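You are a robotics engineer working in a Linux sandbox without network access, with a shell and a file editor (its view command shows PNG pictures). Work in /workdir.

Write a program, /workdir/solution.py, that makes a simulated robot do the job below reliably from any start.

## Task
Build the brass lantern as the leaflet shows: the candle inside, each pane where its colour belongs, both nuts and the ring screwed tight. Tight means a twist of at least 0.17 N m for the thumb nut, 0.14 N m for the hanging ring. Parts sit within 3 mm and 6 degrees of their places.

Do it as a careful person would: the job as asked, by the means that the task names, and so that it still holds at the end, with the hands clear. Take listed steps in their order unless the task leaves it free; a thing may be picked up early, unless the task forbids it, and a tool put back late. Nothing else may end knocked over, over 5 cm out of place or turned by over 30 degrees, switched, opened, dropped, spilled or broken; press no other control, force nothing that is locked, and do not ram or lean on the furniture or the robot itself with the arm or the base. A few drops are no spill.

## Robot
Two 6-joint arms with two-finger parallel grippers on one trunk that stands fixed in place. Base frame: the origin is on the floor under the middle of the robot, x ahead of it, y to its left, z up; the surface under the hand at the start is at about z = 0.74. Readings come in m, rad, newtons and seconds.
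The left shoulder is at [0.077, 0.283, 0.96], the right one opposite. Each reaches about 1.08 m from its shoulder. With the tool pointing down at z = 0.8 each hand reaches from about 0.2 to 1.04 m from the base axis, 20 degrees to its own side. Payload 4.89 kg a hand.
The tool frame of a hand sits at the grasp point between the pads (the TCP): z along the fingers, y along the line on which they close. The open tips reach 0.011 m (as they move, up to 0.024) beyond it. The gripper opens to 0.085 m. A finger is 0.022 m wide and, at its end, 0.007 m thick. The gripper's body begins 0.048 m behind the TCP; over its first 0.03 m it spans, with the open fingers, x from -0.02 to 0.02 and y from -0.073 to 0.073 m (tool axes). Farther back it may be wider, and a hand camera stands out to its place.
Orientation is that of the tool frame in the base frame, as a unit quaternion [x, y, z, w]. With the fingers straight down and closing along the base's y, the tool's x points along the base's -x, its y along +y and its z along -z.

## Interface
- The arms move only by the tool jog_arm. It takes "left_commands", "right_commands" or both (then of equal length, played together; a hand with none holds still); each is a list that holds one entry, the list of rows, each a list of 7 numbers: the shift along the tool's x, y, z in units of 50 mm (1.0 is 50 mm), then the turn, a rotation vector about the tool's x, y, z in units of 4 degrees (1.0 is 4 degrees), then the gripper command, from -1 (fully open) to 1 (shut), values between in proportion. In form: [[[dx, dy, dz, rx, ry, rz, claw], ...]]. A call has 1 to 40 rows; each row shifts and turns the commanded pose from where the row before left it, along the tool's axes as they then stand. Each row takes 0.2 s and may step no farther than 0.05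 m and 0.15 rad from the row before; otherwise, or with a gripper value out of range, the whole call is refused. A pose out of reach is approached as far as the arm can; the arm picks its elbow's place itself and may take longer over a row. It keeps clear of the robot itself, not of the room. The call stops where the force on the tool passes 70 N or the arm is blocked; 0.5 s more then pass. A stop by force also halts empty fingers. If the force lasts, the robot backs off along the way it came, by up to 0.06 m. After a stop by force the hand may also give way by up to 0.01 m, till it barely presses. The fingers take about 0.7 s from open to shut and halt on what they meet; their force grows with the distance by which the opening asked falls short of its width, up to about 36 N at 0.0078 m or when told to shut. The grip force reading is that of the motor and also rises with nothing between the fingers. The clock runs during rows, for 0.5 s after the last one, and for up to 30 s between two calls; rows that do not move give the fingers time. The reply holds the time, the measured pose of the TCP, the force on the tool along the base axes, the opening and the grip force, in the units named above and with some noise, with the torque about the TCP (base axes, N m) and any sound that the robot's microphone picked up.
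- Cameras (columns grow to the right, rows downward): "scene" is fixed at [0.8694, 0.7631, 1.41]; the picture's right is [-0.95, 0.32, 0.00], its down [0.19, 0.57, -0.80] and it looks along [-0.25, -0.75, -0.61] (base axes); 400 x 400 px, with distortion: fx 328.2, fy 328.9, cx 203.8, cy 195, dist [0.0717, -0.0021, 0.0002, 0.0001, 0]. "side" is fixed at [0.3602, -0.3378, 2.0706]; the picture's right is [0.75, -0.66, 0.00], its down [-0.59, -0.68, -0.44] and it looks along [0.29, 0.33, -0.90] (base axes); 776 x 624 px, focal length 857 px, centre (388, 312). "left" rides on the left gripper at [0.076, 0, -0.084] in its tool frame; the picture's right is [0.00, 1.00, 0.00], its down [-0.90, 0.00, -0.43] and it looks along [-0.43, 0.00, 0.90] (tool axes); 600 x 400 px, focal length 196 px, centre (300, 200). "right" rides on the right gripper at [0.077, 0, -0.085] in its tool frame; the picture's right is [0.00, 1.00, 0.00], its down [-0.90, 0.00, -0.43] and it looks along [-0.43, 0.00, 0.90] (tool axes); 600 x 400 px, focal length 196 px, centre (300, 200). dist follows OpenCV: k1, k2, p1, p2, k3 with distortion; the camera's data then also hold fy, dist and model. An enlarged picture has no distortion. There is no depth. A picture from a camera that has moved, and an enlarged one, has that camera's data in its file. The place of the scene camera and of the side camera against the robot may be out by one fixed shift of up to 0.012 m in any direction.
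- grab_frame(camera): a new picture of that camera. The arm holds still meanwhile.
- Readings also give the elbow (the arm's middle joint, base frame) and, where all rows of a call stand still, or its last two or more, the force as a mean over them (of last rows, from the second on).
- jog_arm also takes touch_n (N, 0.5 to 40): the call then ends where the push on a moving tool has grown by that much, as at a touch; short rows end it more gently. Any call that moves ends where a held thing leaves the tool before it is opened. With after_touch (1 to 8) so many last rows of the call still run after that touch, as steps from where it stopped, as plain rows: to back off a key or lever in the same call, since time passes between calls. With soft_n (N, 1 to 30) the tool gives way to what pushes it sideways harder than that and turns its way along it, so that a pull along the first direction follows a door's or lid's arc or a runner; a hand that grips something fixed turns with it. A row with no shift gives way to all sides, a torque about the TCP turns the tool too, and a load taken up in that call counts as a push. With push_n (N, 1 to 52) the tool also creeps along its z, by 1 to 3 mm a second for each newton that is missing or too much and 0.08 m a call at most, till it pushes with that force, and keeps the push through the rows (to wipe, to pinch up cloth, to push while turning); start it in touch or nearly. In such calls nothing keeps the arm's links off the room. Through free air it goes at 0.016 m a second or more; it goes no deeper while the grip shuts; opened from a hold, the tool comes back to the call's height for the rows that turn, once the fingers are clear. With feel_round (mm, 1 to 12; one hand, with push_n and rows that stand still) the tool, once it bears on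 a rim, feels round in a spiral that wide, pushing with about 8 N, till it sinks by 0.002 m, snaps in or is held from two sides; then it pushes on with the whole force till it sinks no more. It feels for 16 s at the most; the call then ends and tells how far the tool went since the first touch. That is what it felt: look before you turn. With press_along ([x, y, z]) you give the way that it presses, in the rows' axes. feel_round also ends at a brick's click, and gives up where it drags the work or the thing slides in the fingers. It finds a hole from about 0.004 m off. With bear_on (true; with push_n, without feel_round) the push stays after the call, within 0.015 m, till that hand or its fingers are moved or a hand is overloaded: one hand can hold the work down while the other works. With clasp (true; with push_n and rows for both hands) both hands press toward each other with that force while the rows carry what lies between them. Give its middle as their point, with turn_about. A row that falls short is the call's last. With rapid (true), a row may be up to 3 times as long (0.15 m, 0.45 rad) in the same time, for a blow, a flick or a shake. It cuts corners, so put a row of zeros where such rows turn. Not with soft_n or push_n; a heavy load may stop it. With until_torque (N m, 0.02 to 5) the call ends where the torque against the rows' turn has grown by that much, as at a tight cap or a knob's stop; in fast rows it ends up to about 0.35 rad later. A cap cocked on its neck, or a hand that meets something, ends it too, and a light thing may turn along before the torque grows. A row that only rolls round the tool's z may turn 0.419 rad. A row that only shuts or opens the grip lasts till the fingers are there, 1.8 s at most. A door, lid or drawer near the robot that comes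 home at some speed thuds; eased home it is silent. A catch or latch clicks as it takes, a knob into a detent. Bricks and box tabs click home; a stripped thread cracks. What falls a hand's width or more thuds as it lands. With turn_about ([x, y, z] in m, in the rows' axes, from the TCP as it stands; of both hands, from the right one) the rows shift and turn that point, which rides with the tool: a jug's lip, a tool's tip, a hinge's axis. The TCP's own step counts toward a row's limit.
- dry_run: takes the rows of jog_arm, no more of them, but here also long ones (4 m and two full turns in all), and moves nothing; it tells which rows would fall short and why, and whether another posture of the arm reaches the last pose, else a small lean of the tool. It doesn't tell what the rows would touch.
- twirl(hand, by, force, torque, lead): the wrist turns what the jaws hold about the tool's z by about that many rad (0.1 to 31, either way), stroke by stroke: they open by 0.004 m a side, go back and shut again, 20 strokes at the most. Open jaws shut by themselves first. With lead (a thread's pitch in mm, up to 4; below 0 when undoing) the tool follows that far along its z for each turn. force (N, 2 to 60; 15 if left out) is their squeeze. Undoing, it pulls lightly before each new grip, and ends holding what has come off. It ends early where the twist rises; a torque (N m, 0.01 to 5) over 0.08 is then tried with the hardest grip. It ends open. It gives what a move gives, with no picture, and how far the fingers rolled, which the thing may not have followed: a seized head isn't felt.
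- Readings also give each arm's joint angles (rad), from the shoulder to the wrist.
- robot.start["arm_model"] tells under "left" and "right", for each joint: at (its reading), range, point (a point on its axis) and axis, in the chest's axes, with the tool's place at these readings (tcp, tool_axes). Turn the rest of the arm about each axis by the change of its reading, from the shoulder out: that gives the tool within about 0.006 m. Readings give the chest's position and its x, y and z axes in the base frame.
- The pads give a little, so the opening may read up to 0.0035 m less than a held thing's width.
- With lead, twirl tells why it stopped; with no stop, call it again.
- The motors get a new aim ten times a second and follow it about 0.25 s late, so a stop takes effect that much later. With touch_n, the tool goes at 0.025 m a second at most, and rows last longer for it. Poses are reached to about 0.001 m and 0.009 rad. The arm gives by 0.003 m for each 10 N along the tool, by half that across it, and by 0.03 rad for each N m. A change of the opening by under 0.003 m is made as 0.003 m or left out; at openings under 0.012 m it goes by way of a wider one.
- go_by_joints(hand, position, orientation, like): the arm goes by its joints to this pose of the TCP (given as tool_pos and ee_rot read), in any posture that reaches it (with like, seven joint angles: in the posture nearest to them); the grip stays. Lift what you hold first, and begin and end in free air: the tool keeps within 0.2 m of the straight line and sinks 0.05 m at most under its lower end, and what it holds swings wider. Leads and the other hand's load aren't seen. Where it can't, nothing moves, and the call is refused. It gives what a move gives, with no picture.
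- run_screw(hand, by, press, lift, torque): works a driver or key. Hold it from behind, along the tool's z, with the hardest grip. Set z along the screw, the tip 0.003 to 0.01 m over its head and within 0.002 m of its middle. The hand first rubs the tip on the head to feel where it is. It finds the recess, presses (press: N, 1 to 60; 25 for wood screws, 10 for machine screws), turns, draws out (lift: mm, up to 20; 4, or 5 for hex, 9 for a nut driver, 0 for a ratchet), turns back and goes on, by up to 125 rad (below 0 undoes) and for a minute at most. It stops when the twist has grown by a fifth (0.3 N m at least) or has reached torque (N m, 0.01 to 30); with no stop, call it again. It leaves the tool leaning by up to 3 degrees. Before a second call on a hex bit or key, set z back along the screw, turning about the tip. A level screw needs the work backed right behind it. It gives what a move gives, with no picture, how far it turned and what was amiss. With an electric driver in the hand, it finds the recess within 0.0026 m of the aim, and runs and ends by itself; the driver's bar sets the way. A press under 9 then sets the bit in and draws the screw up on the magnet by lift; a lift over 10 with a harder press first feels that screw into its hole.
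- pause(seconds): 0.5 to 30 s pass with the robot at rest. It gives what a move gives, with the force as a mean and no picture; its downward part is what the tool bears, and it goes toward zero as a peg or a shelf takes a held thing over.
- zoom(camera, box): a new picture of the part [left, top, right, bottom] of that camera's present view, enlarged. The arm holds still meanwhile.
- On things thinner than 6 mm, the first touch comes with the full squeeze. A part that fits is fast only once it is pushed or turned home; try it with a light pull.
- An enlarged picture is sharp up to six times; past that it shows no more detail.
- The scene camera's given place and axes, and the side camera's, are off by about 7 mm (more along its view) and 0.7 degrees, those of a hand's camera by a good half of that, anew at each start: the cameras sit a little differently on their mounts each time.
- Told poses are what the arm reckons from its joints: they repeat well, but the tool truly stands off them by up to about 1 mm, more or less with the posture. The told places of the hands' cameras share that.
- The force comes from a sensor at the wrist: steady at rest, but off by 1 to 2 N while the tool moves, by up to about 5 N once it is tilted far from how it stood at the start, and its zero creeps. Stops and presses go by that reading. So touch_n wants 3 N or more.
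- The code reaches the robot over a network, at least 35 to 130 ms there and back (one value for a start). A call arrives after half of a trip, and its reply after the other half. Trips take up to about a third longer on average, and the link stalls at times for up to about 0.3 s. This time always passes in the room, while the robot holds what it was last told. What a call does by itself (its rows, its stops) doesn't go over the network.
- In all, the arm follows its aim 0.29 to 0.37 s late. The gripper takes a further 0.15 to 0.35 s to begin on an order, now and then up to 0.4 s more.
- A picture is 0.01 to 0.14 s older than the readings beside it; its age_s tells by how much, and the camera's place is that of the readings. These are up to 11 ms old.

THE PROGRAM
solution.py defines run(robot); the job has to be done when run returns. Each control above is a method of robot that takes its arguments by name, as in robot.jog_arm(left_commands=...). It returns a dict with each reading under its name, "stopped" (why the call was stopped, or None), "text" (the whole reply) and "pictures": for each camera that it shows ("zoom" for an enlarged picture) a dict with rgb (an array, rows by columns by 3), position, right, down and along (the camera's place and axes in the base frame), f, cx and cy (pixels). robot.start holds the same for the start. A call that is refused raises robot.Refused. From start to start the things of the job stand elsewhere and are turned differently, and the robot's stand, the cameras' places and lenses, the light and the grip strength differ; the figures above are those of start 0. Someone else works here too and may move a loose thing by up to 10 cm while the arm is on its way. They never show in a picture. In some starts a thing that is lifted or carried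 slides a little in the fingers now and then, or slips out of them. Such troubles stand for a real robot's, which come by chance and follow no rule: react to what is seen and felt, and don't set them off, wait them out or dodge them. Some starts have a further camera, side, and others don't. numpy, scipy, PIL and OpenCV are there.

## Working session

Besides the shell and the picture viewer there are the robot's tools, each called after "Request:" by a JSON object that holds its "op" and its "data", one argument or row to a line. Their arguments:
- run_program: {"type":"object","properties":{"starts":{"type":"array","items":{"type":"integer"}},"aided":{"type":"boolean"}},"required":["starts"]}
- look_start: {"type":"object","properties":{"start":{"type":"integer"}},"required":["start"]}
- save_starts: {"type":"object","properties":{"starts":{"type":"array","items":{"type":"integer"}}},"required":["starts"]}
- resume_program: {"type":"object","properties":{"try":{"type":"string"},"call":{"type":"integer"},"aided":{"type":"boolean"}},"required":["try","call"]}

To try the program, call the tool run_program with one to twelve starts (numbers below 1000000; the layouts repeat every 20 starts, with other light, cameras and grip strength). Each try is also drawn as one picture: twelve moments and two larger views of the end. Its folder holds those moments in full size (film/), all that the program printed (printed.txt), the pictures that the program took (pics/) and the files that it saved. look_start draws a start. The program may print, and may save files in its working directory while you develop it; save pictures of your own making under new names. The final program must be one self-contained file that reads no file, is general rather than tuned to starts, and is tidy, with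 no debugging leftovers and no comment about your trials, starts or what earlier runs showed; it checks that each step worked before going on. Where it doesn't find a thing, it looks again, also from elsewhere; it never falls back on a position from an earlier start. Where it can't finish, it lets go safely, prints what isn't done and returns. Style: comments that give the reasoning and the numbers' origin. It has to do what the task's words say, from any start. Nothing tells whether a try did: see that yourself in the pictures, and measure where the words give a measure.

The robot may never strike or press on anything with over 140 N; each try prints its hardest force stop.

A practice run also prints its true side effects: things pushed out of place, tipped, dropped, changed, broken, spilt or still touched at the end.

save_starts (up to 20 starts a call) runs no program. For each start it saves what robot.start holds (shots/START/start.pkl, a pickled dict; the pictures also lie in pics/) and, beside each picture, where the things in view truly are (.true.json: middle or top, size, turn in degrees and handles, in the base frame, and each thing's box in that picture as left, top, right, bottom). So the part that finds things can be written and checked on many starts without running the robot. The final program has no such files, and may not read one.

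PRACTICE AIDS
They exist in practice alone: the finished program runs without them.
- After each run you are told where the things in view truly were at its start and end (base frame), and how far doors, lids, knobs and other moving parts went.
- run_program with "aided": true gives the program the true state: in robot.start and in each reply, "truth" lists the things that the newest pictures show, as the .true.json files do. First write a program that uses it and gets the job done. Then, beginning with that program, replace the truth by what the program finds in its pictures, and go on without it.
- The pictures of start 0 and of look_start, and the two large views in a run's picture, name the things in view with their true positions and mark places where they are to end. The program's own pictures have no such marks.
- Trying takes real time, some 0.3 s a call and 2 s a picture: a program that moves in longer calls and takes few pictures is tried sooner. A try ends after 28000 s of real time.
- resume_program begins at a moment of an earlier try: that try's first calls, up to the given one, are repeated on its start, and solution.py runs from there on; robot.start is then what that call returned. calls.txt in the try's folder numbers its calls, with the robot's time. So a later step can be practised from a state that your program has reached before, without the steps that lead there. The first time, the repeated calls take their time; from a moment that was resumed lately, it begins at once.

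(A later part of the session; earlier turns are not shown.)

View /workdir/v/a.png

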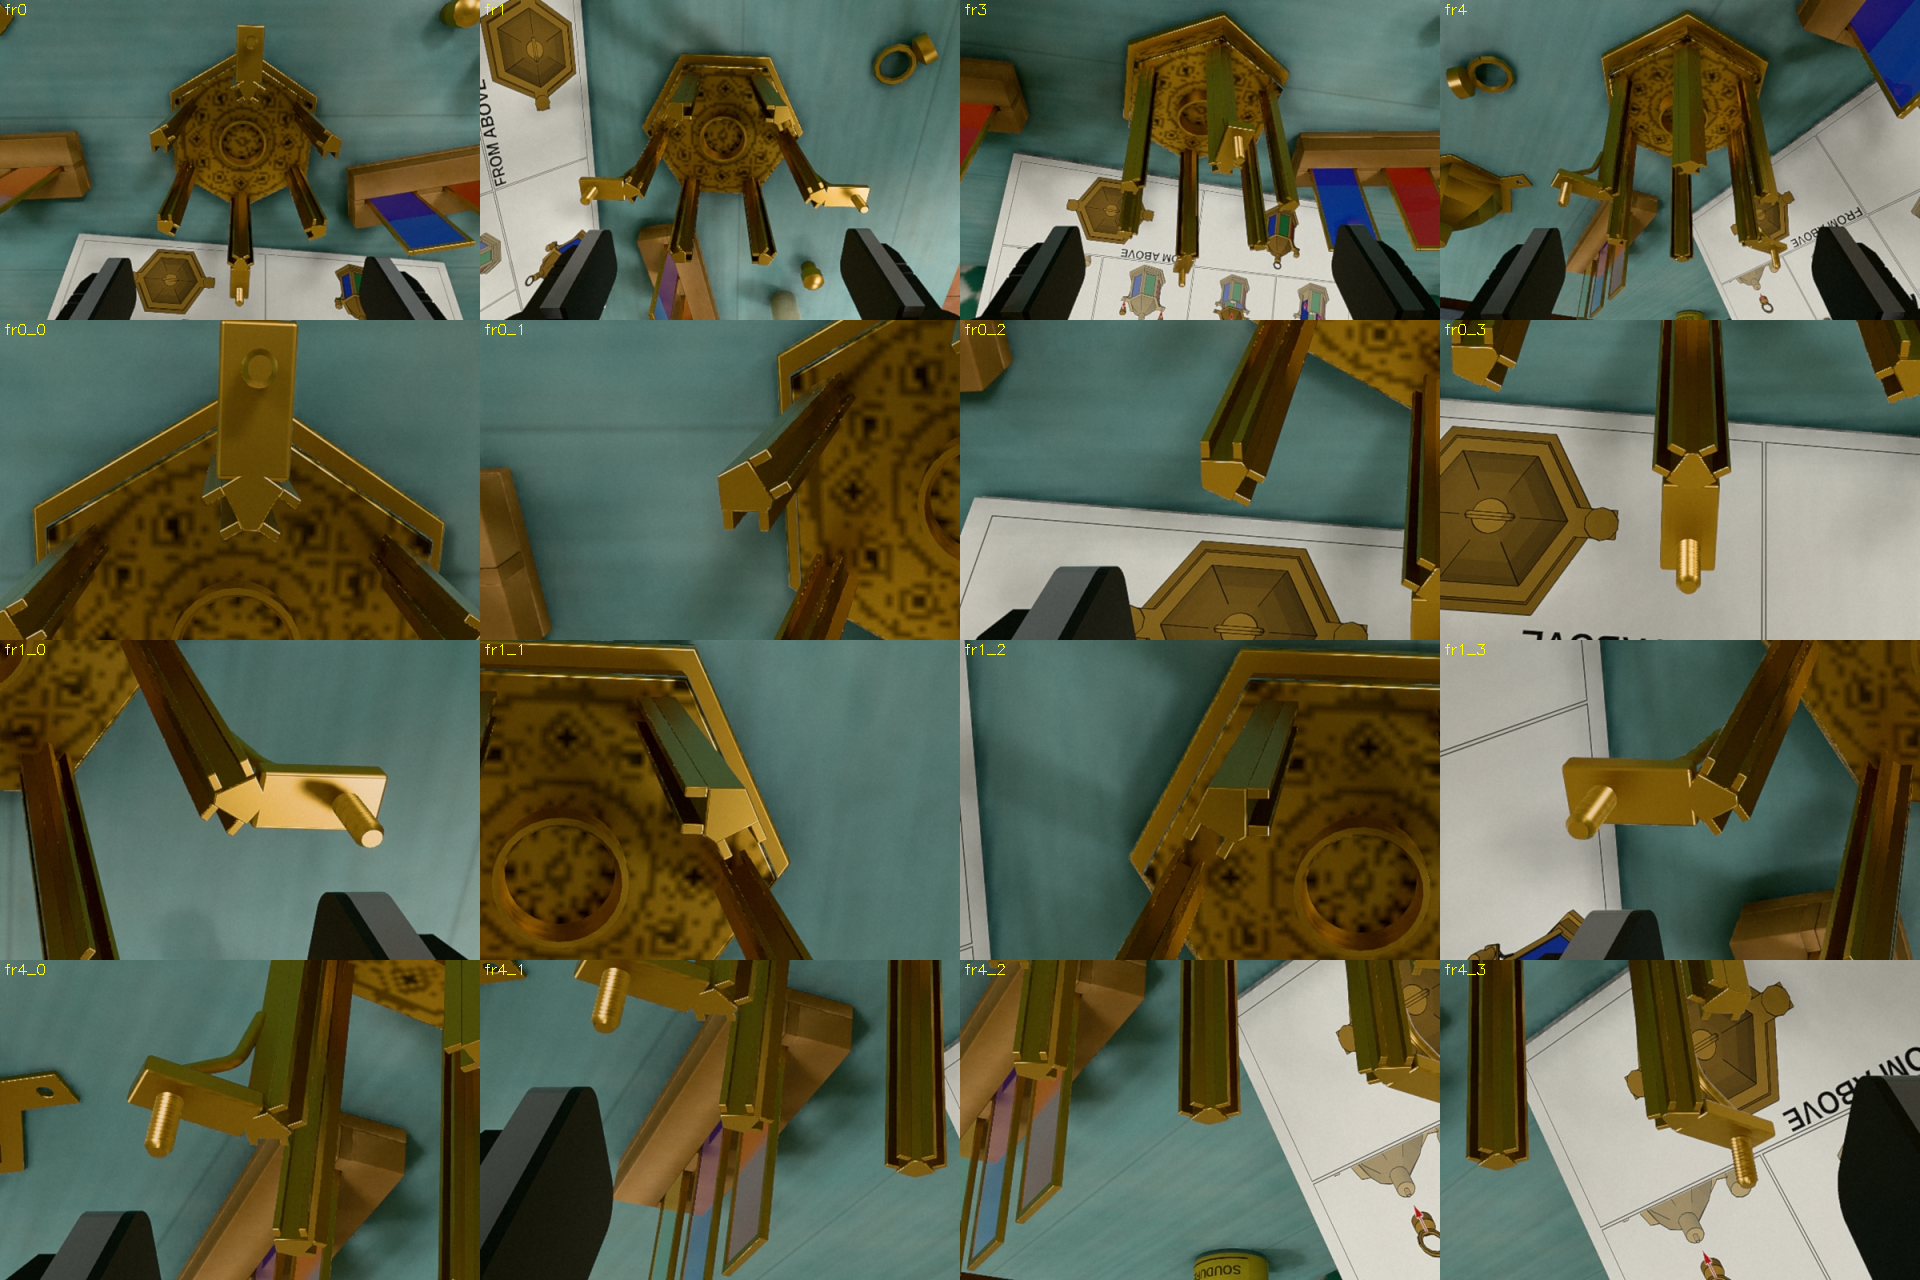

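View /workdir/v/b.png

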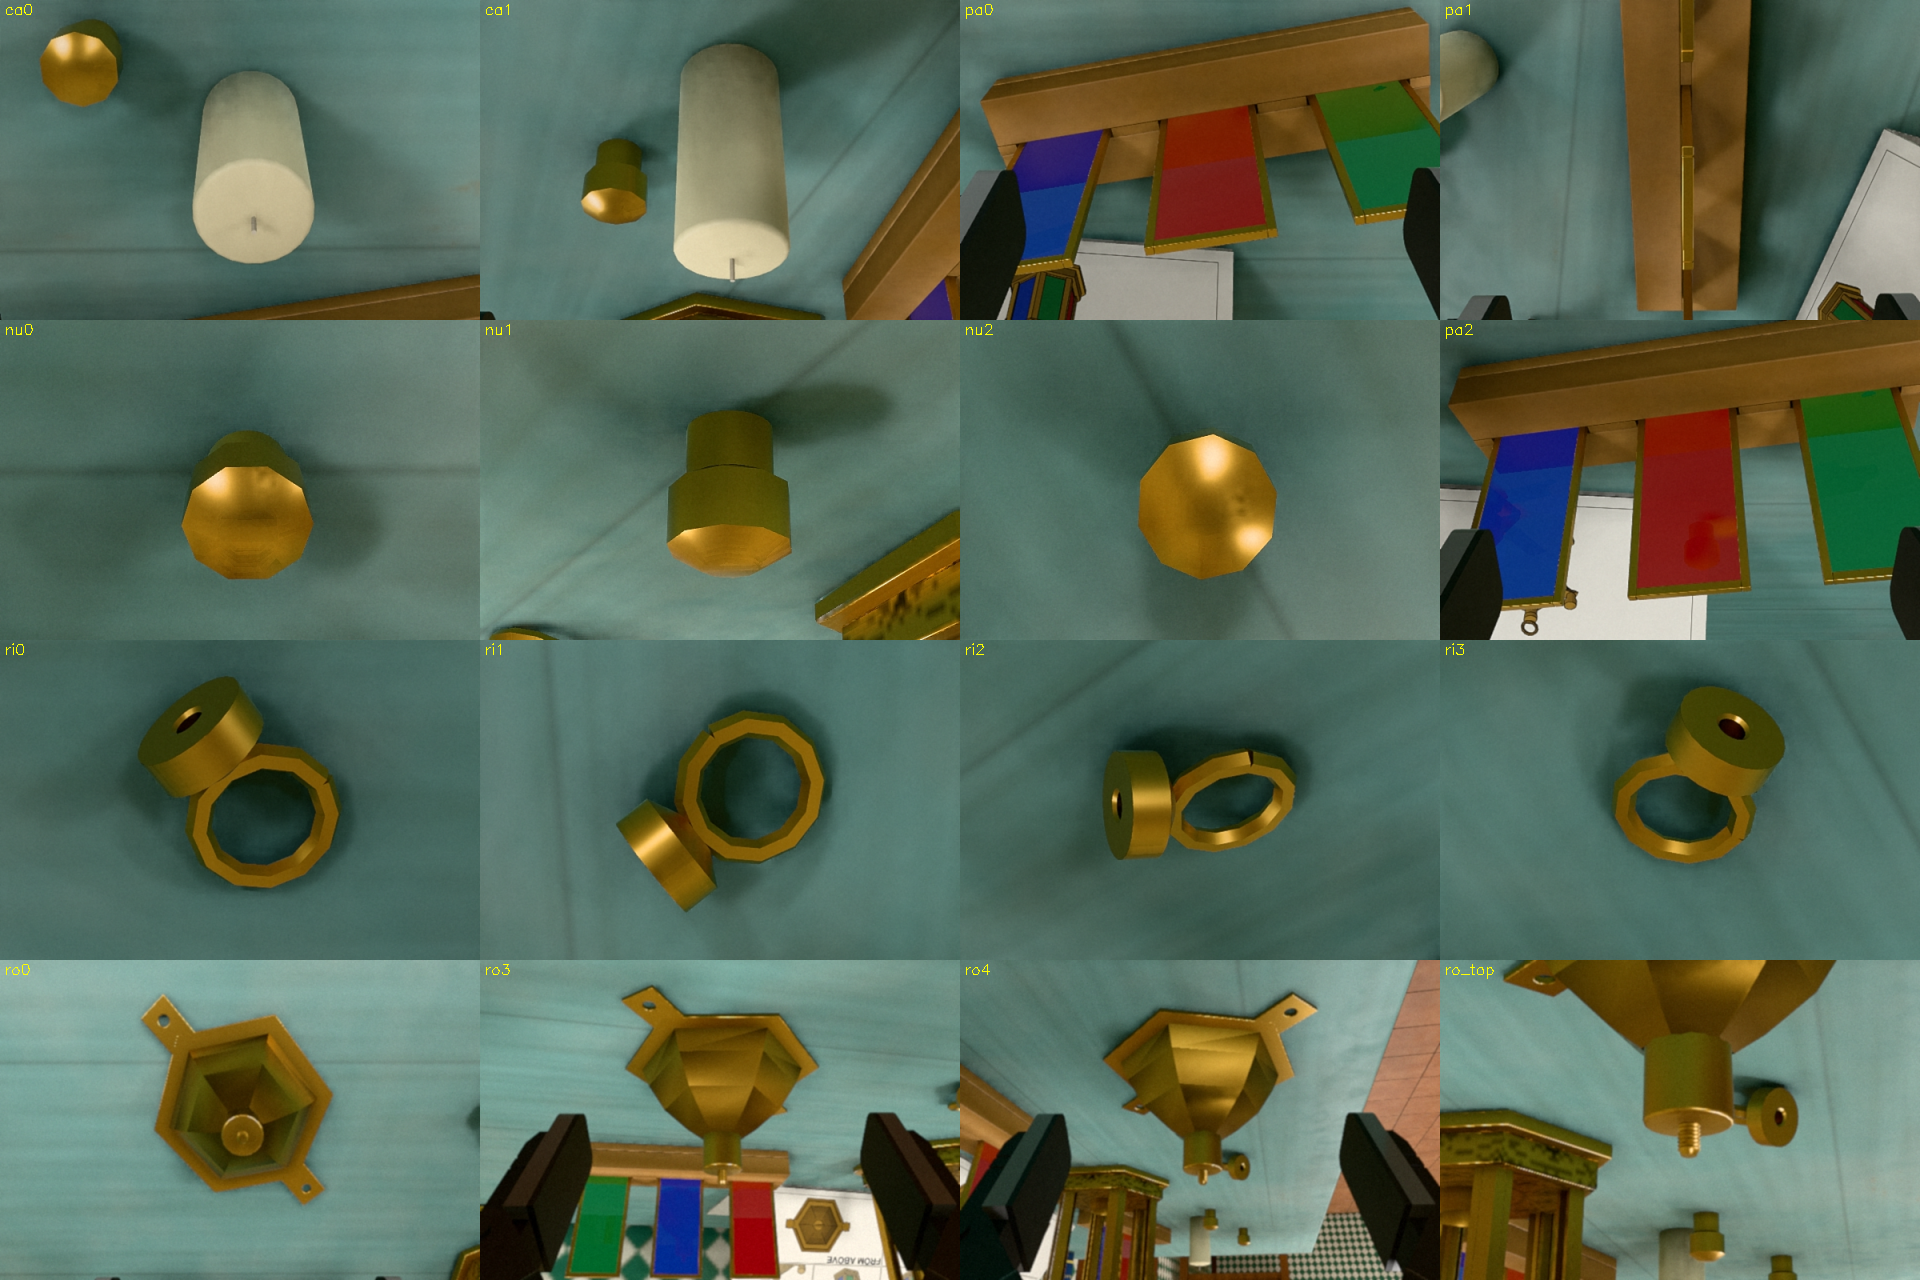

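```bash
cd /workdir; cat > tools/ba.py <<'E'
import pickle, numpy as np, glob, cv2, sys, itertools
from scipy.spatial.transform import Rotation as Rot
from scipy.optimize import least_squares
np.set_printoptions(precision=3, suppress=True, linewidth=200)
def load(f):
    p=pickle.load(open(f,'rb')); u,_,v=np.linalg.svd(np.array([p['right'],p['down'],p['along']]).T); p['R']=u@v; return p
def calib(files):
    P=[load(f) for f in files]
    sift=cv2.SIFT_create(contrastThreshold=0.02)
    K=[sift.detectAndCompute(cv2.cvtColor(p['rgb'],cv2.COLOR_RGB2GRAY),None) for p in P]
    M=[]
    for i,j in itertools.combinations(range(len(P)),2):
        if K[i][1] is None or K[j][1] is None or len(K[j][1])<3: continue
        if np.linalg.norm(P[i]['position']-P[j]['position'])<0.02: continue
        for a,b in cv2.BFMatcher().knnMatch(K[i][1],K[j][1],k=2):
            if a.distance<0.7*b.distance:
                ray=lambda p,k:[(k.pt[0]+.5-p['cx'])/p['f'],(k.pt[1]+.5-p['cy'])/p['f'],1]
                M.append((i,j,ray(P[i],K[i][0][a.queryIdx]),ray(P[j],K[j][0][a.trainIdx])))
    I=np.array([m[0] for m in M]);J=np.array([m[1] for m in M]);A=np.array([m[2] for m in M]);B=np.array([m[3] for m in M])
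    Rs=np.array([p['R'] for p in P]);C=np.array([p['position'] for p in P])
    def res(x):
        R=Rs@Rot.from_rotvec(x[3:]).as_matrix(); c=C+Rs@x[:3]
        a=np.einsum('nij,nj->ni',R[I],A);b=np.einsum('nij,nj->ni',R[J],B); n=np.cross(a,b); n/=np.linalg.norm(n,axis=1)[:,None]
        return np.einsum('ni,ni->n',n,c[I]-c[J])*1000
    x=np.zeros(6)
    for sc in (3,1,0.3): x=least_squares(res,x,loss='cauchy',f_scale=sc,x_scale=1e-3).x
    r=res(x); print(len(M),'matches; inl',(abs(r)<0.6).sum(),'rms',r[abs(r)<0.6].std(),'x mm',x[:3]*1000,'deg',np.degrees(x[3:]))
    return x
if __name__=='__main__':
    for run in ('005_start18','005_start6'):
        calib(sorted(glob.glob(f'runs/{run}/fr*.pkl')))
        calib(sorted(glob.glob(f'runs/{run}/rf*.pkl')))
    calib(sorted(glob.glob(f'runs/004_start10/f*.pkl')))
E
python3 tools/ba.py
```

```text
5418 matches; inl 1453 rms 0.3027046551505097 x mm [  1.293 -63.66  315.413] deg [ 9.525 -9.399 -8.429]
433 matches; inl 219 rms 0.1933985096000593 x mm [ -1.091 -50.717 307.668] deg [ 11.505 -23.273  72.91 ]
3653 matches; inl 1264 rms 0.287232793645888 x mm [ -1.02  -64.336 318.936] deg [ 9.368 -9.12  -1.392]
607 matches; inl 510 rms 0.14200250602790346 x mm [-6.948 -3.96  -1.927] deg [-0.139 -0.348  0.187]
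12607 matches; inl 4222 rms 0.2699058441879651 x mm [  0.169 -59.299 372.817] deg [  4.918 -17.126  17.545]
```

```bash
cd /workdir; sed -i 's/return np.einsum(.ni,ni->n.,n,c\[I\]-c\[J\])\*1000/return np.r_[np.einsum("ni,ni->n",n,c[I]-c[J])*1000]/; s/for sc in (3,1,0.3): x=least_squares(res,x,loss/for sc in (3,1,0.3): x=least_squares(res,x,bounds=([-.01]*3+[-.02]*3,[.01]*3+[.02]*3),loss/' tools/ba.py; python3 tools/ba.py; cat > tools/rect.py <<'E'
from ba import *
def rect(p,x,o,ex,ey,half,res):
    R=p['R']@Rot.from_rotvec(x[3:]).as_matrix(); c=p['position']+p['R']@x[:3]
    g=np.arange(-half,half,res); X,Y=np.meshgrid(g,-g)
    P=(np.array(o)+X[...,None]*ex+Y[...,None]*ey-c)@R
    im=cv2.remap(p['rgb'][...,::-1],(P[...,0]/P[...,2]*p['f']+p['cx']-.5).astype('f4'),(P[...,1]/P[...,2]*p['f']+p['cy']-.5).astype('f4'),cv2.INTER_CUBIC)
    im=cv2.convertScaleAbs(im,alpha=1.4)
    for k in np.arange(-half,half+1e-9,0.005):
        i=int(round((k+half)/res)); cv2.line(im,(i,0),(i,8),(255,255,255));cv2.line(im,(0,i),(8,i),(255,255,255))
        for k2 in np.arange(-half,half+1e-9,0.005): cv2.circle(im,(i,int(round((k2+half)/res))),1,(255,255,255),-1)
    return im
if __name__=='__main__':
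    x=calib(sorted(glob.glob('runs/005_start18/fr*.pkl')))
    ims=[]
    for v,k in (('0',1),('1',1),('1',2),('1',0),('2',0),('0',3)):
        b=np.radians(178+60*k); er=np.array([np.cos(b),np.sin(b),0]); et=np.array([-er[1],er[0],0])
        r=0.06 if k%3 else 0.07
        ims.append(rect(load(f'runs/005_start18/fr{v}_{k}.pkl'),x,np.array([0.798,0.045,0.872])+r*er,er,et,0.025,0.0001))
    cv2.imwrite('v/a.png',np.vstack([np.hstack(ims[:3]),np.hstack(ims[3:])]))
E
python3 tools/rect.py
```

```text
5418 matches; inl 2041 rms 0.17915571316683485 x mm [-3.044 -0.34  -0.459] deg [-0.108  0.034  0.257]
433 matches; inl 300 rms 0.18126900239334143 x mm [-3.546 -0.81  -7.29 ] deg [-0.157  0.466 -0.31 ]
3653 matches; inl 2003 rms 0.2109338803836351 x mm [-0.737 -4.143  1.13 ] deg [-0.345 -0.249  0.264]
607 matches; inl 510 rms 0.14200251831832958 x mm [-6.948 -3.96  -1.927] deg [-0.139 -0.348  0.187]
12607 matches; inl 6833 rms 0.21123496169310224 x mm [-1.303 -4.111  8.184] deg [-0.155  0.244 -0.516]
5418 matches; inl 2041 rms 0.17915571316683485 x mm [-3.044 -0.34  -0.459] deg [-0.108  0.034  0.257]
```

View /workdir/v/a.png

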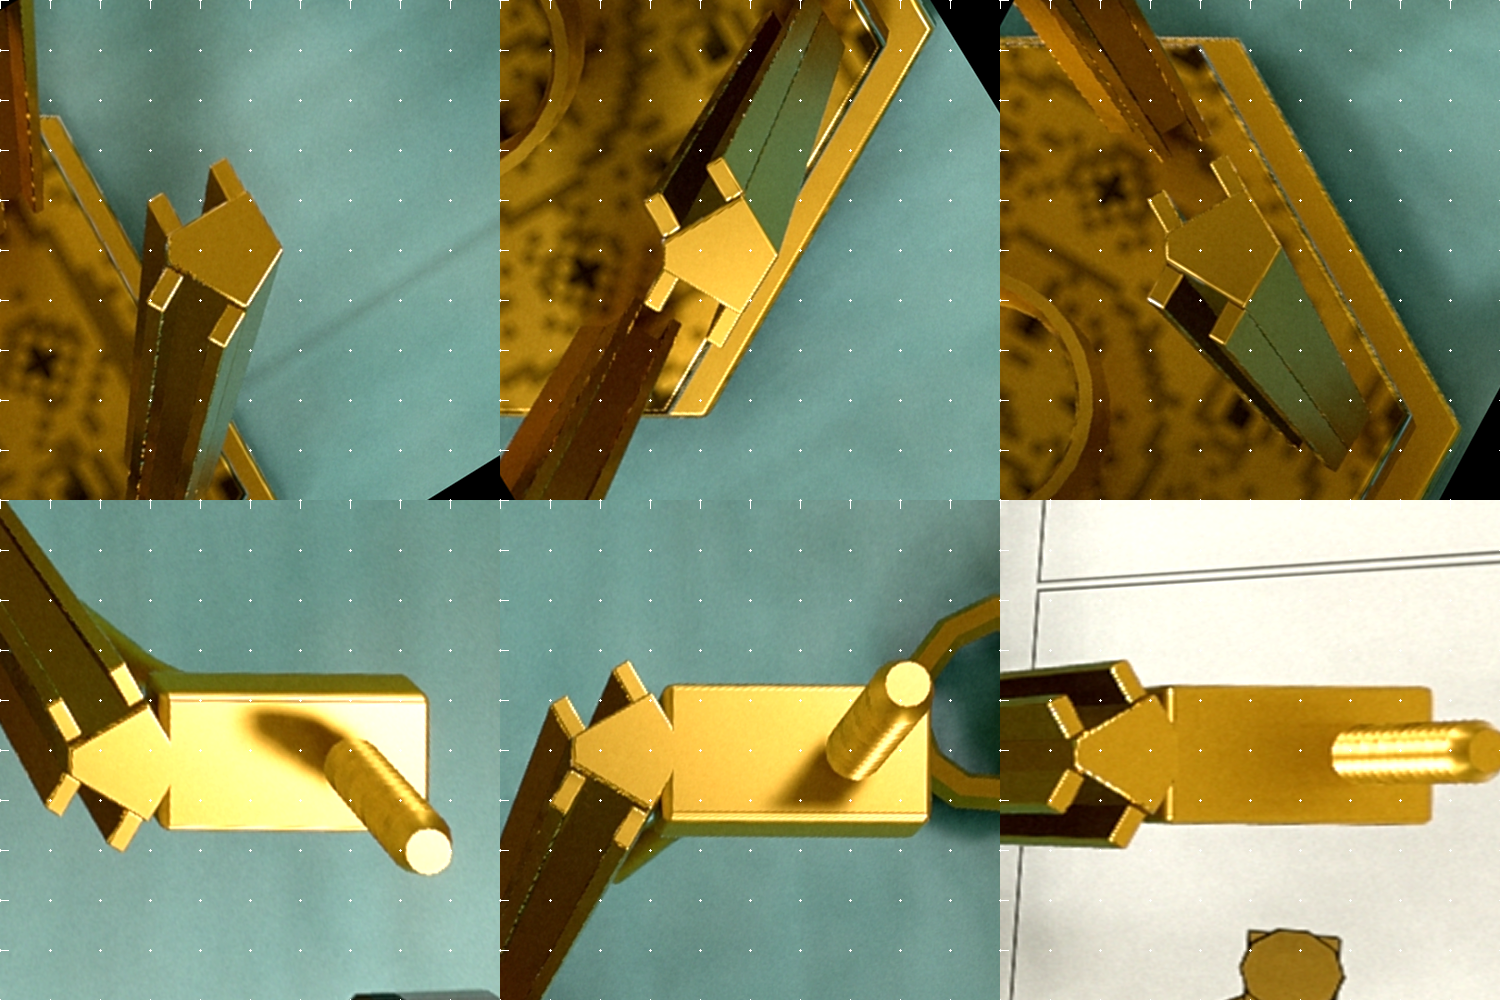

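```bash
cd /workdir; cat > src/a_geom.py <<'E'
import numpy as np
import cv2
from scipy.spatial.transform import Rotation

MM = 0.001
UP = np.array([0.0, 0.0, 1.0])


# ---------------------------------------------------------------- poses (4 x 4 matrices)

def pose(p=(0, 0, 0), rotvec=(0, 0, 0)):
    T = np.eye(4)
    T[:3, :3] = cv2.Rodrigues(np.asarray(rotvec, float))[0]
    T[:3, 3] = p
    return T


def flat(x, y, z, yaw=0.0):
    """An upright pose."""
    return pose((x, y, z), (0, 0, yaw))


def inv(T):
    out = np.eye(4)
    out[:3, :3] = T[:3, :3].T
    out[:3, 3] = -T[:3, :3].T @ T[:3, 3]
    return out


def apply(T, points):
    return np.asarray(points, float) @ T[:3, :3].T + T[:3, 3]


def shifted(T, by):
    """The pose moved along the base axes."""
    return pose(by) @ T


def rotvec(T):
    return Rotation.from_matrix(T[:3, :3]).as_rotvec()


def yaw_of(T):
    return np.arctan2(T[1, 0], T[0, 0])


def wrap(angle, period=2 * np.pi):
    return (angle + period / 2) % period - period / 2


def norm(v):
    return float(np.linalg.norm(v))


def unit(v):
    return v / np.maximum(np.linalg.norm(v, axis=-1, keepdims=True), 1e-12)


# ---------------------------------------------------------------- shapes

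class Solid:
    """A convex body between two outlines of equally many corners (given in mm)."""

    def __init__(self, lower, upper, smooth=False, drawn=True):
        n = len(lower)
        self.corners = np.vstack([lower, upper]).astype(float) * MM
        nxt = np.roll(np.arange(n), -1)
        faces = [[i, j, j + n, i + n] for i, j in enumerate(nxt)]
        faces += [list(range(n)), list(range(n, 2 * n))]
        middle = self.corners.mean(0)
        normals = []
        for face in faces:
            v = self.corners[face] - self.corners[face].mean(0)
            normal = unit(np.cross(v, np.roll(v, -1, 0)).sum(0))
            normals.append(normal * np.sign(normal @ (self.corners[face[0]] - middle)))
        self.normals = np.array(normals)
        self.offsets = np.array([self.corners[f].mean(0) @ m for f, m in zip(faces, normals)])
        # An edge: its two corners, its two faces, and whether it shows only as an outline.
        self.edges = []
        for i, j in enumerate(nxt if drawn else ()):
            self.edges += [(i, j, i, n, 0), (i + n, j + n, i, n + 1, 0), (j, j + n, i, j, smooth)]

    def crossed(self, eye, rays, reach, shrink):
        """Which of the rays from the eye enter the body before `reach` times their length."""
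        along = rays @ self.normals.T
        gap = self.offsets - shrink - self.normals @ eye
        t = gap / np.where(np.abs(along) < 1e-12, 1e-12, along)
        enter = np.where(along < 0, t, 0).max(1)
        leave = np.where(along >= 0, t, reach).min(1)
        return enter < np.minimum(leave, reach)


def polygon(radius, n, phase=0.0):
    a = phase + np.arange(n) * 2 * np.pi / n
    return radius * np.c_[np.cos(a), np.sin(a)]


def prism(outline, z0, z1, top=None, **kw):
    top = outline if top is None else top
    return Solid(np.c_[outline, np.full(len(outline), z0)], np.c_[top, np.full(len(top), z1)], **kw)


def cylinder(radius, z0, z1, at=(0, 0), n=24, top_radius=None):
    return prism(polygon(radius, n) + at, z0, z1, polygon(top_radius or radius, n) + at, smooth=True)


def rectangle(x0, x1, y0, y1):
    return np.array([[x0, y0], [x1, y0], [x1, y1], [x0, y1]], float)


def turned(outline, degrees):
    c, s = np.cos(np.radians(degrees)), np.sin(np.radians(degrees))
    return np.asarray(outline, float) @ np.array([[c, s], [-s, c]])


class Shape:
    """Solids, and closed lines on their faces (holes, borders) as (corners in mm, face normal)."""

    def __init__(self, solids, lines=()):
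        self.solids = solids
        rows = [(*s.corners[a], *s.corners[b], *s.normals[f], *s.normals[g], smooth)
                for s in solids for a, b, f, g, smooth in s.edges]
        for corners, normal in lines:
            c = np.asarray(corners, float) * MM
            rows += [(*a, *b, *normal, *normal, 0) for a, b in zip(c, np.roll(c, -1, 0))]
        rows = np.array(rows, float).reshape(-1, 13)
        self.start, self.end, self.face_a, self.face_b = np.split(rows[:, :12], 4, axis=1)
        self.smooth = rows[:, 12] > 0
        self.corners = np.vstack([s.corners for s in solids])
        self.middle = (self.corners.min(0) + self.corners.max(0)) / 2

    def crossed(self, eye, points, reach=1.0, shrink=0.15 * MM):
        out = np.zeros(len(points), bool)
        for solid in self.solids:
            out |= solid.crossed(eye, points - eye, reach, shrink)
        return out

    def samples(self, eye, spacing):
        """Points on the edges seen from the eye: edge number, share of its length, the way
        across the edge (outward on an outline), and whether the background lies there."""
        to_eye = eye - self.start
        front_a = (self.face_a * to_eye).sum(1) > 0
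        front_b = (self.face_b * to_eye).sum(1) > 0
        outline = front_a != front_b
        length = np.linalg.norm(self.end - self.start, axis=1) * (outline | (front_a & ~self.smooth))
        marks = np.arange(spacing / 2, length.sum(), spacing)
        ends = np.cumsum(length)
        edge = np.searchsorted(ends, marks)
        share = 1 - (ends[edge] - marks) / length[edge]
        points = self.point(edge, share)
        across = unit(np.cross((self.end - self.start)[edge], points - eye))
        across *= np.where((across * (self.face_a + self.face_b)[edge]).sum(1) < 0, -1, 1)[:, None]
        seen = ~self.crossed(eye, points)
        outer = outline[edge] & ~self.crossed(eye, points + 0.6 * MM * across, 10.0, 0.0)
        return edge[seen], share[seen], across[seen], outer[seen]

    def point(self, edge, share):
        return self.start[edge] + share[:, None] * (self.end - self.start)[edge]
E
cat > tools/shapes_p.py <<'E'
import sys; sys.path.insert(0,'/workdir/src')
from a_geom import *
FR=dict(foot=67.5,foot_z=6,plinth=62.5,deck=22,top=132,n0=45.6,n1=54.3,fl=1.6,t0=20.2,t1=24.6,b0=61.5,b1=88,bw=7,bz=4,stud=80.5,sr=3,sz=148,cup=21,cupi=18.5,cupz=30,btop=132)
def frame(g):
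    hexa=lambda a:polygon(a/np.cos(np.pi/6),6)
    S=[prism(hexa(g['foot']),0,g['foot_z']),prism(hexa(g['plinth']),g['foot_z'],g['deck']),cylinder(g['cup'],g['deck'],g['cupz'])]
    mirror=lambda o:o*[1,-1]
    n0,n1,t0,t1,fl=[g[k] for k in('n0','n1','t0','t1','fl')]
    half=turned([[n1,-t1],[n0,-t1]],30)
    core=np.vstack([[n1/np.cos(np.pi/6),0],half,mirror(half)[::-1]])
    lips=[turned(rectangle(a,a+fl,-t1,-t0),30) for a in (n0,n1-fl)]
    for k in range(6):
        for o in [core]+lips+[mirror(l) for l in lips]: S.append(prism(turned(o,60*k),g['deck'],g['top']))
    for k in (0,180):
        S.append(prism(turned(rectangle(g['b0'],g['b1'],-g['bw'],g['bw']),k),g['btop']-g['bz'],g['btop']))
        at=turned([g['stud'],0],k)
        S+= [cylinder(g['sr'],g['btop'],g['sz']-0.8,at,12),cylinder(g['sr'],g['sz']-0.8,g['sz'],at,12,g['sr']-0.8)]
    return Shape(S,[(np.c_[polygon(g['cupi'],24),np.full(24,g['cupz'])],UP)])
RO=dict(brim=59,th=2,ear=91,ew=9,hole=80.5,hr=3.7,d0=54,d1=50,z1=18,d2=34,z2=38,d3=12,z3=54,kr=11,kz=74,sr=2.5,sz=82,e0=60)
def roof(g):
    hx=lambda r:polygon(r,6)
    S=[prism(hx(g['brim']/np.cos(np.pi/6)),0,g['th'])]
    S+=[prism(turned(rectangle(g['e0'],g['ear'],-g['ew'],g['ew']),k),0,g['th']) for k in (0,180)]
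    lv=[(g['d0'],g['th']),(g['d1'],g['z1']),(g['d2'],g['z2']),(g['d3'],g['z3'])]
    S+=[prism(hx(a),za,zb,hx(b)) for (a,za),(b,zb) in zip(lv,lv[1:])]
    S+=[cylinder(g['kr'],g['z3']-2,g['kz']),cylinder(g['sr'],g['kz'],g['sz'],n=12)]
    return Shape(S,[(np.c_[polygon(g['hr'],16)+[s*g['hole'],0],np.full(16,g['th'])],UP) for s in (1,-1)])
CA=dict(r=17,h=66)
def candle(g): return Shape([cylinder(g['r'],0,g['h'],n=32)])
NU=dict(neck=9,nz=14,head=12.5,hz=27,top=30,tr=5)
def nut(g): return Shape([cylinder(g['neck'],0,g['nz']),prism(polygon(g['head'],10),g['nz'],g['hz']),prism(polygon(g['head'],10),g['hz'],g['top'],polygon(g['tr'],10),drawn=False)])
RI=dict(r=13,h=11,cz=28.5,ro=19.5,ri=14.5,th=2.5,hole=3)
def ring(g):
    S=[cylinder(g['r'],0,g['h'])]
    o,i=polygon(g['ro'],12),polygon(g['ri'],12)
    for k in range(12):
        q=np.array([o[k-1],o[k],i[k],i[k-1]])
        S.append(Solid(*[np.c_[q[:,0],np.full(4,y),q[:,1]+g['cz']] for y in(-g['th'],g['th'])]))
    return Shape(S,[(np.c_[polygon(g['hole'],16),np.zeros(16)],-UP)])
PA=dict(w=24,t=2,h=108,b=3)
def pane(g):
    r=rectangle(-g['w']+g['b'],g['w']-g['b'],g['b'],g['h']-g['b'])
    return Shape([prism(rectangle(-g['w'],g['w'],-g['t'],g['t']),0,g['h'])],[(np.c_[r[:,0],np.full(4,s*g['t']),r[:,1]],(0,s,0)) for s in(1,-1)])
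E
cat > tools/shapefit.py <<'E'
from shapes_p import *
import pickle,glob
from scipy.optimize import least_squares
from scipy.ndimage import gaussian_filter1d
np.set_printoptions(precision=3, suppress=True, linewidth=200)
def load(f):
    p=pickle.load(open(f,'rb')); u,_,v=np.linalg.svd(np.array([p['right'],p['down'],p['along']]).T); T=np.eye(4); T[:3,:3]=u@v; T[:3,3]=p['position']; p['T']=T
    p['im']=cv2.GaussianBlur(p['rgb'].astype('f4'),(0,0),0.7); p['name']=f; return p
def proj(p,P): return P[:,:2]/P[:,2:]*p['f']+[p['cx']-.5,p['cy']-.5]
def measure(p,shape,M,D,spacing):
    eye=inv(M)[:3,3]; e,s,ac,outer=shape.samples(eye,spacing)
    P=shape.point(e,s); Pc=apply(M,P); uv=proj(p,Pc); t=unit(proj(p,apply(M,P+1e-4*unit((shape.end-shape.start)[e])))-uv); n=t[:,::-1]*[1,-1]
    n*=np.sign(((proj(p,apply(M,P+1e-4*ac))-uv)*n).sum(1))[:,None]
    H,W=p['im'].shape[:2]; ok=(uv>D+3).all(1)&(uv<[W-D-4,H-D-4]).all(1)&(Pc[:,2]>0.02)
    e,s,outer,uv,n,t=[a[ok] for a in(e,s,outer,uv,n,t)]
    if not len(e): return None
    d=np.arange(-D-1,D+1.01,0.5)
    prof=0
    for k in(-1.5,0,1.5):
        q=(uv[:,None]+d[None,:,None]*n[:,None]+k*t[:,None]).astype('f4'); prof=prof+cv2.remap(p['im'],q[...,0],q[...,1],cv2.INTER_CUBIC)/3
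    g=prof[:,2:]-prof[:,:-2]; d=d[1:-1]
    mag=np.linalg.norm(g,axis=2)
    blue=prof[...,2]/(prof.sum(2)+20); gb=blue[:,2:]-blue[:,:-2]
    sc=np.where(outer[:,None],np.maximum(gb,0)*400+0.0*mag,mag) if D>3 else mag
    sc=sc*np.exp(-.5*(d/(0.7*D))**2)
    k=np.clip(sc.argmax(1),1,len(d)-2); i=np.arange(len(k)); a,b,c=mag[i,k-1],mag[i,k],mag[i,k+1]
    off=d[k]+0.5*np.clip((a-c)/np.minimum(2*(a-2*b+c),-1e-6),-1,1)
    dark=prof.max(2).min(1)<22
    good=(sc.max(1)>4)&~(dark&outer)
    return dict(e=e[good],s=s[good],n=n[good],uv=(uv+off[:,None]*n)[good],outer=outer[good],all=uv,allouter=outer)
def shapefit(build,g,free,sets,Ds=(10,6,4,3,2,2),spacing=1.5e-3,dof='xya',freecam=True,inner=0.5,out='v/a.png',show=None):
    """sets: list of (pics, T0, cam6)"""
    g=dict(g); nd=len(dof)
    def unpack(x):
        gg=dict(g); 
        for k,v in zip(free,x): gg[k]=v
        i=len(free); o=[]
        for pics,T0,c0 in sets:
            d=dict(zip(dof,x[i:i+nd]*1e-3)); i+=nd
            T=pose([d.get(k,0) for k in 'xyz'])@T0.copy(); T[:3,:3]=pose(rotvec=[10*d.get(k,0) for k in 'rpa'])[:3,:3]@T[:3,:3]
            T=T@pose(rotvec=[0,0,10*d.get('s',0)])
            c=np.array(c0,float)
            if freecam: c=c+x[i:i+6]*1e-3; i+=6
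            o.append((T,pose(c[:3],c[3:]),c))
        return gg,o
    x=np.r_[[g[k] for k in free],np.zeros(len(sets)*(nd+6*freecam))].astype(float)
    for D in Ds:
        gg,o=unpack(x); sh=build(gg)
        ms=[[measure(p,sh,inv(p['T']@C)@T,D,spacing) for p in pics] for (pics,_,_),(T,C,_) in zip(sets,o)]
        cache={}
        def res(x):
            gg,o=unpack(x); key=tuple(x[:len(free)])
            if key not in cache: cache[key]=build(gg)
            sh=cache[key]; r=[]
            for (pics,_,_),(T,C,_),mm in zip(sets,o,ms):
                for p,m in zip(pics,mm):
                    if m is None: continue
                    r.append(((proj(p,apply(inv(p['T']@C)@T,sh.point(m['e'],m['s'])))-m['uv'])*m['n']).sum(1))
            return np.concatenate(r)
        w0=np.concatenate([np.where(m['outer'],1,inner) for mm in ms for m in mm if m])
        r=res(x); J=np.array([(res(x+1e-3*np.eye(len(x))[i])-r)/1e-3 for i in range(len(x))]).T
        dx=np.zeros(len(x))
        for it in range(12):
            rr=r+J@dx; w=w0/(1+(rr/(0.25*D))**2)**2
            dx=-np.linalg.solve(J.T@(J*w[:,None])+np.eye(len(x))*0.3,J.T@(w*r))
        x=x+dx; rr=r+J@dx
    gg,o=unpack(x); print('n',len(rr),'med abs',np.median(abs(rr)),'outer',np.median(abs(rr[w0==1])))
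    print({k:round(float(gg[k]),2) for k in free})
    for T,C,c in o: print('  T',T[:3,3]*1000,'rv',np.degrees(rotvec(T)),'cam',c[:3]*1000,np.degrees(c[3:]))
    sh=build(gg); ims=[]
    for (pics,_,_),(T,C,_) in zip(sets,o):
        for p in pics:
            if show and not any(p['name'].endswith(k+'.pkl') for k in show): continue
            m=measure(p,sh,inv(p['T']@C)@T,2,spacing); im=cv2.resize(cv2.convertScaleAbs(p['rgb'][...,::-1],alpha=1.3),None,fx=1.5,fy=1.5,interpolation=cv2.INTER_CUBIC)
            if m:
                for u,ou in zip(m['all'],m['allouter']): cv2.circle(im,tuple(np.round(((u+.5)*1.5-.5)*16).astype(int)),12,(255,0,255) if ou else (255,255,0),-1,cv2.LINE_AA,4)
            ims.append(im)
    ims=ims[:4]
    while len(ims)<4: ims.append(ims[0]*0)
    cv2.imwrite(out,np.vstack([np.hstack(ims[:2]),np.hstack(ims[2:])]))
    return gg,o
def L(pat): return [load(f) for f in sorted(glob.glob('runs/'+pat+'.pkl'))]
def c6(t,r): return np.r_[np.array(t)*1e-3,np.radians(r)]
E
cat > tools/t1.py <<'E'
from shapefit import *
sets=[(L('005_start18/fr*'),flat(.798,.045,.74,np.radians(178)),c6([-3.04,-.34,-.46],[-.108,.034,.257])),
      (L('005_start6/fr*'),flat(.641,-.008,.74,np.radians(99)),c6([-.74,-4.14,1.13],[-.345,-.249,.264]))]
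g,o=shapefit(frame,FR,[k for k in FR if k not in('b0',)],sets,Ds=(8,8,6,4,3,3,2,2),show=['fr0','fr3','fr1_1','fr4_0'])
E
time python3 tools/t1.py
```

```text
n 109400 med abs 0.3988748696762811 outer 0.3246142581291981
{'foot': 66.96, 'foot_z': 8.77, 'plinth': 59.86, 'deck': 24.68, 'top': 133.75, 'n0': 45.74, 'n1': 54.82, 'fl': 1.92, 't0': 20.63, 't1': 24.59, 'b1': 88.03, 'bw': 6.92, 'bz': 3.87, 'stud': 80.13, 'sr': 3.01, 'sz': 148.33, 'cup': 21.08, 'cupi': 18.99, 'cupz': 36.9, 'btop': 134.39}
  T [797.993  45.232 740.   ] rv [  0.      0.    177.644] cam [-2.401  0.304 -3.044] [-0.134 -0.071  0.26 ]
  T [641.405  -7.959 740.   ] rv [ 0.     0.    98.504] cam [-0.84  -4.141 -0.137] [-0.412 -0.202  0.154]
real	1m1.061s
user	1m51.736s
sys	0m0.900s
```

View /workdir/v/a.png

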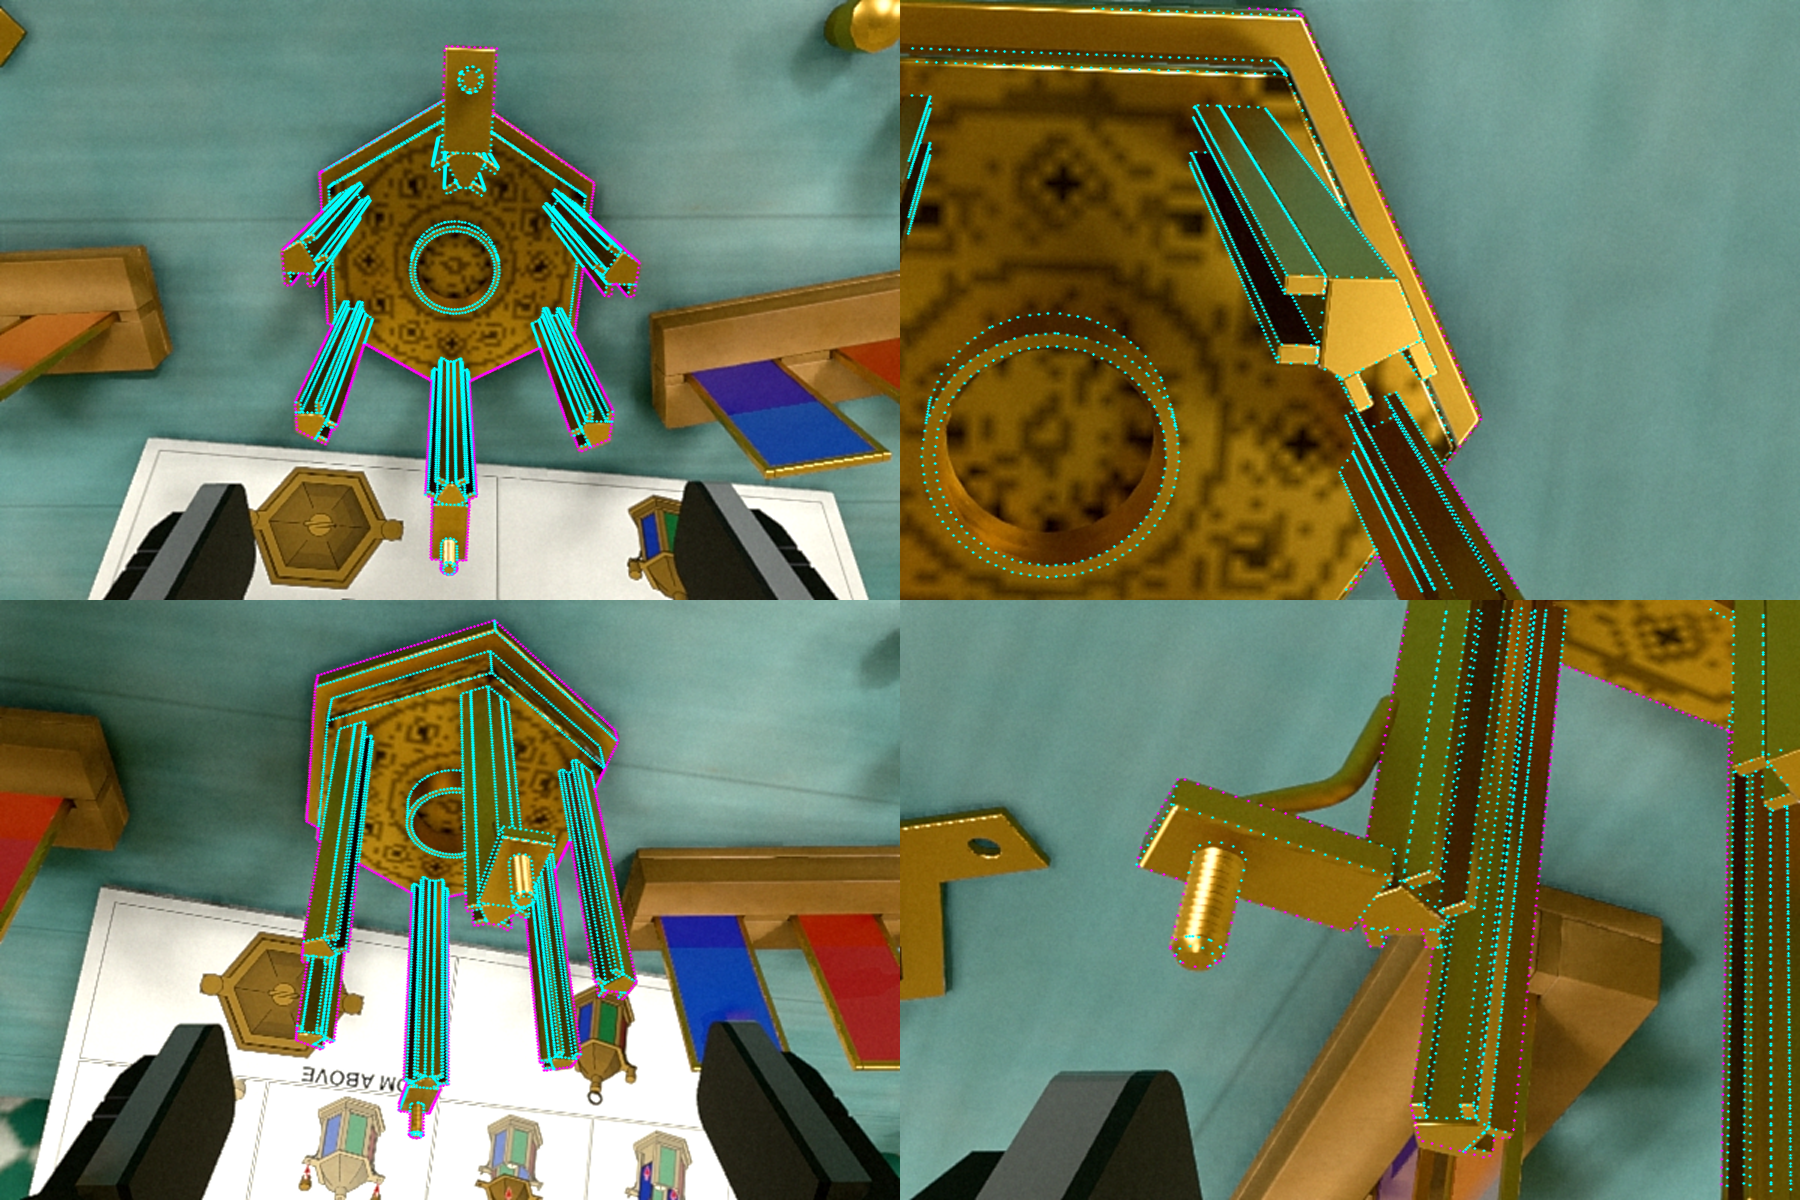

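```bash
cd /workdir; export OMP_NUM_THREADS=1 OPENBLAS_NUM_THREADS=1; cat > tools/t1.py <<'E'
from shapefit import *
FR.update({'foot': 67.3, 'foot_z': 8, 'plinth': 60, 'deck': 25, 'top': 134, 'n0': 45.5, 'n1': 54.7, 'fl': 1.9, 't0': 20.6, 't1': 24.6, 'b1': 88.03, 'bw': 6.92, 'bz': 4, 'stud': 80, 'sr': 3.01, 'sz': 148, 'cup': 21.08, 'cupi': 18.99, 'cupz': 37, 'btop': 134})
sets=[(L('005_start18/fr*'),flat(.798,.0452,.74,np.radians(177.64)),c6([-2.4,.3,-3],[-.134,-.07,.26])),
      (L('005_start6/fr*'),flat(.6414,-.008,.74,np.radians(98.5)),c6([-.84,-4.14,-.13],[-.41,-.2,.154])),
      (L('005_start18/rf*'),flat(.798,.0452,.74,np.radians(177.64)),c6([-3.5,-.8,-7.3],[-.157,.466,-.31])),
      (L('005_start6/rf*'),flat(.6414,-.008,.74,np.radians(98.5)),c6([-6.9,-3.96,-1.9],[-.139,-.348,.187])),
      (L('004_start10/f[0-24-7]*'),flat(.798,.062,.74,np.radians(8)),c6([-1.3,-4.1,8.1],[-.155,.244,-.516]))]
g,o=shapefit(frame,FR,[],sets,Ds=(8,6,4,3,2),spacing=3e-3,dof='xyza',inner=0.2)
sets=[(s[0],T,c) for s,(T,C,c) in zip(sets,o)]
g,o=shapefit(frame,FR,[k for k in FR if k not in('b0','sz')],sets,Ds=(3,3,2,2,2),spacing=3e-3,dof='xyza',inner=0.2,show=['fr0','fr3','fr1_1','fr4_0'])
pickle.dump([(T,c) for T,C,c in o],open('v/cal.pkl','wb'))
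E
time python3 tools/t1.py
```

```text
n 124335 med abs 0.4596878855973559 outer 0.3687866504568711
{}
  T [797.988  45.208 738.613] rv [  0.      0.    177.641] cam [-2.386 -0.316 -1.225] [-0.113 -0.076  0.247]
  T [641.38   -7.956 739.519] rv [ 0.     0.    98.522] cam [-0.781 -4.022  1.019] [-0.31  -0.209  0.159]
  T [798.644  44.459 740.596] rv [  0.      0.    177.751] cam [-2.727 -0.622 -7.036] [-0.077  0.313 -0.072]
  T [641.008  -7.903 740.841] rv [ 0.     0.    98.471] cam [-6.786 -3.16  -2.577] [-0.064 -0.331  0.003]
  T [798.102  62.942 738.744] rv [0.    0.    8.567] cam [-1.129 -3.329  0.254] [-0.227  0.222 -0.375]
n 125080 med abs 0.42670283300245726 outer 0.31521216459238965
{'foot': 67.2, 'foot_z': 7.49, 'plinth': 60.19, 'deck': 23.42, 'top': 133.22, 'n0': 45.85, 'n1': 54.94, 'fl': 1.92, 't0': 20.7, 't1': 24.62, 'b1': 88.01, 'bw': 6.79, 'bz': 4.25, 'stud': 80.23, 'sr': 2.93, 'cup': 21.14, 'cupi': 19.01, 'cupz': 35.93, 'btop': 133.89}
  T [797.999  45.228 740.029] rv [  0.      0.    177.657] cam [-2.463  0.143 -2.952] [-0.103 -0.057  0.229]
  T [641.409  -7.937 741.271] rv [ 0.     0.    98.544] cam [-0.926 -3.776 -1.058] [-0.39  -0.179  0.113]
  T [798.668  44.446 741.997] rv [  0.     0.   177.71] cam [-2.757 -0.726 -8.506] [-0.191  0.321 -0.025]
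  T [641.014  -7.873 741.294] rv [ 0.     0.    98.495] cam [-6.861 -3.327 -3.496] [-0.091 -0.313 -0.003]
  T [798.105  62.952 740.007] rv [0.   0.   8.59] cam [-1.235 -2.751 -1.414] [-0.137  0.241 -0.408]
real	1m18.970s
user	1m16.672s
sys	0m1.899s
```

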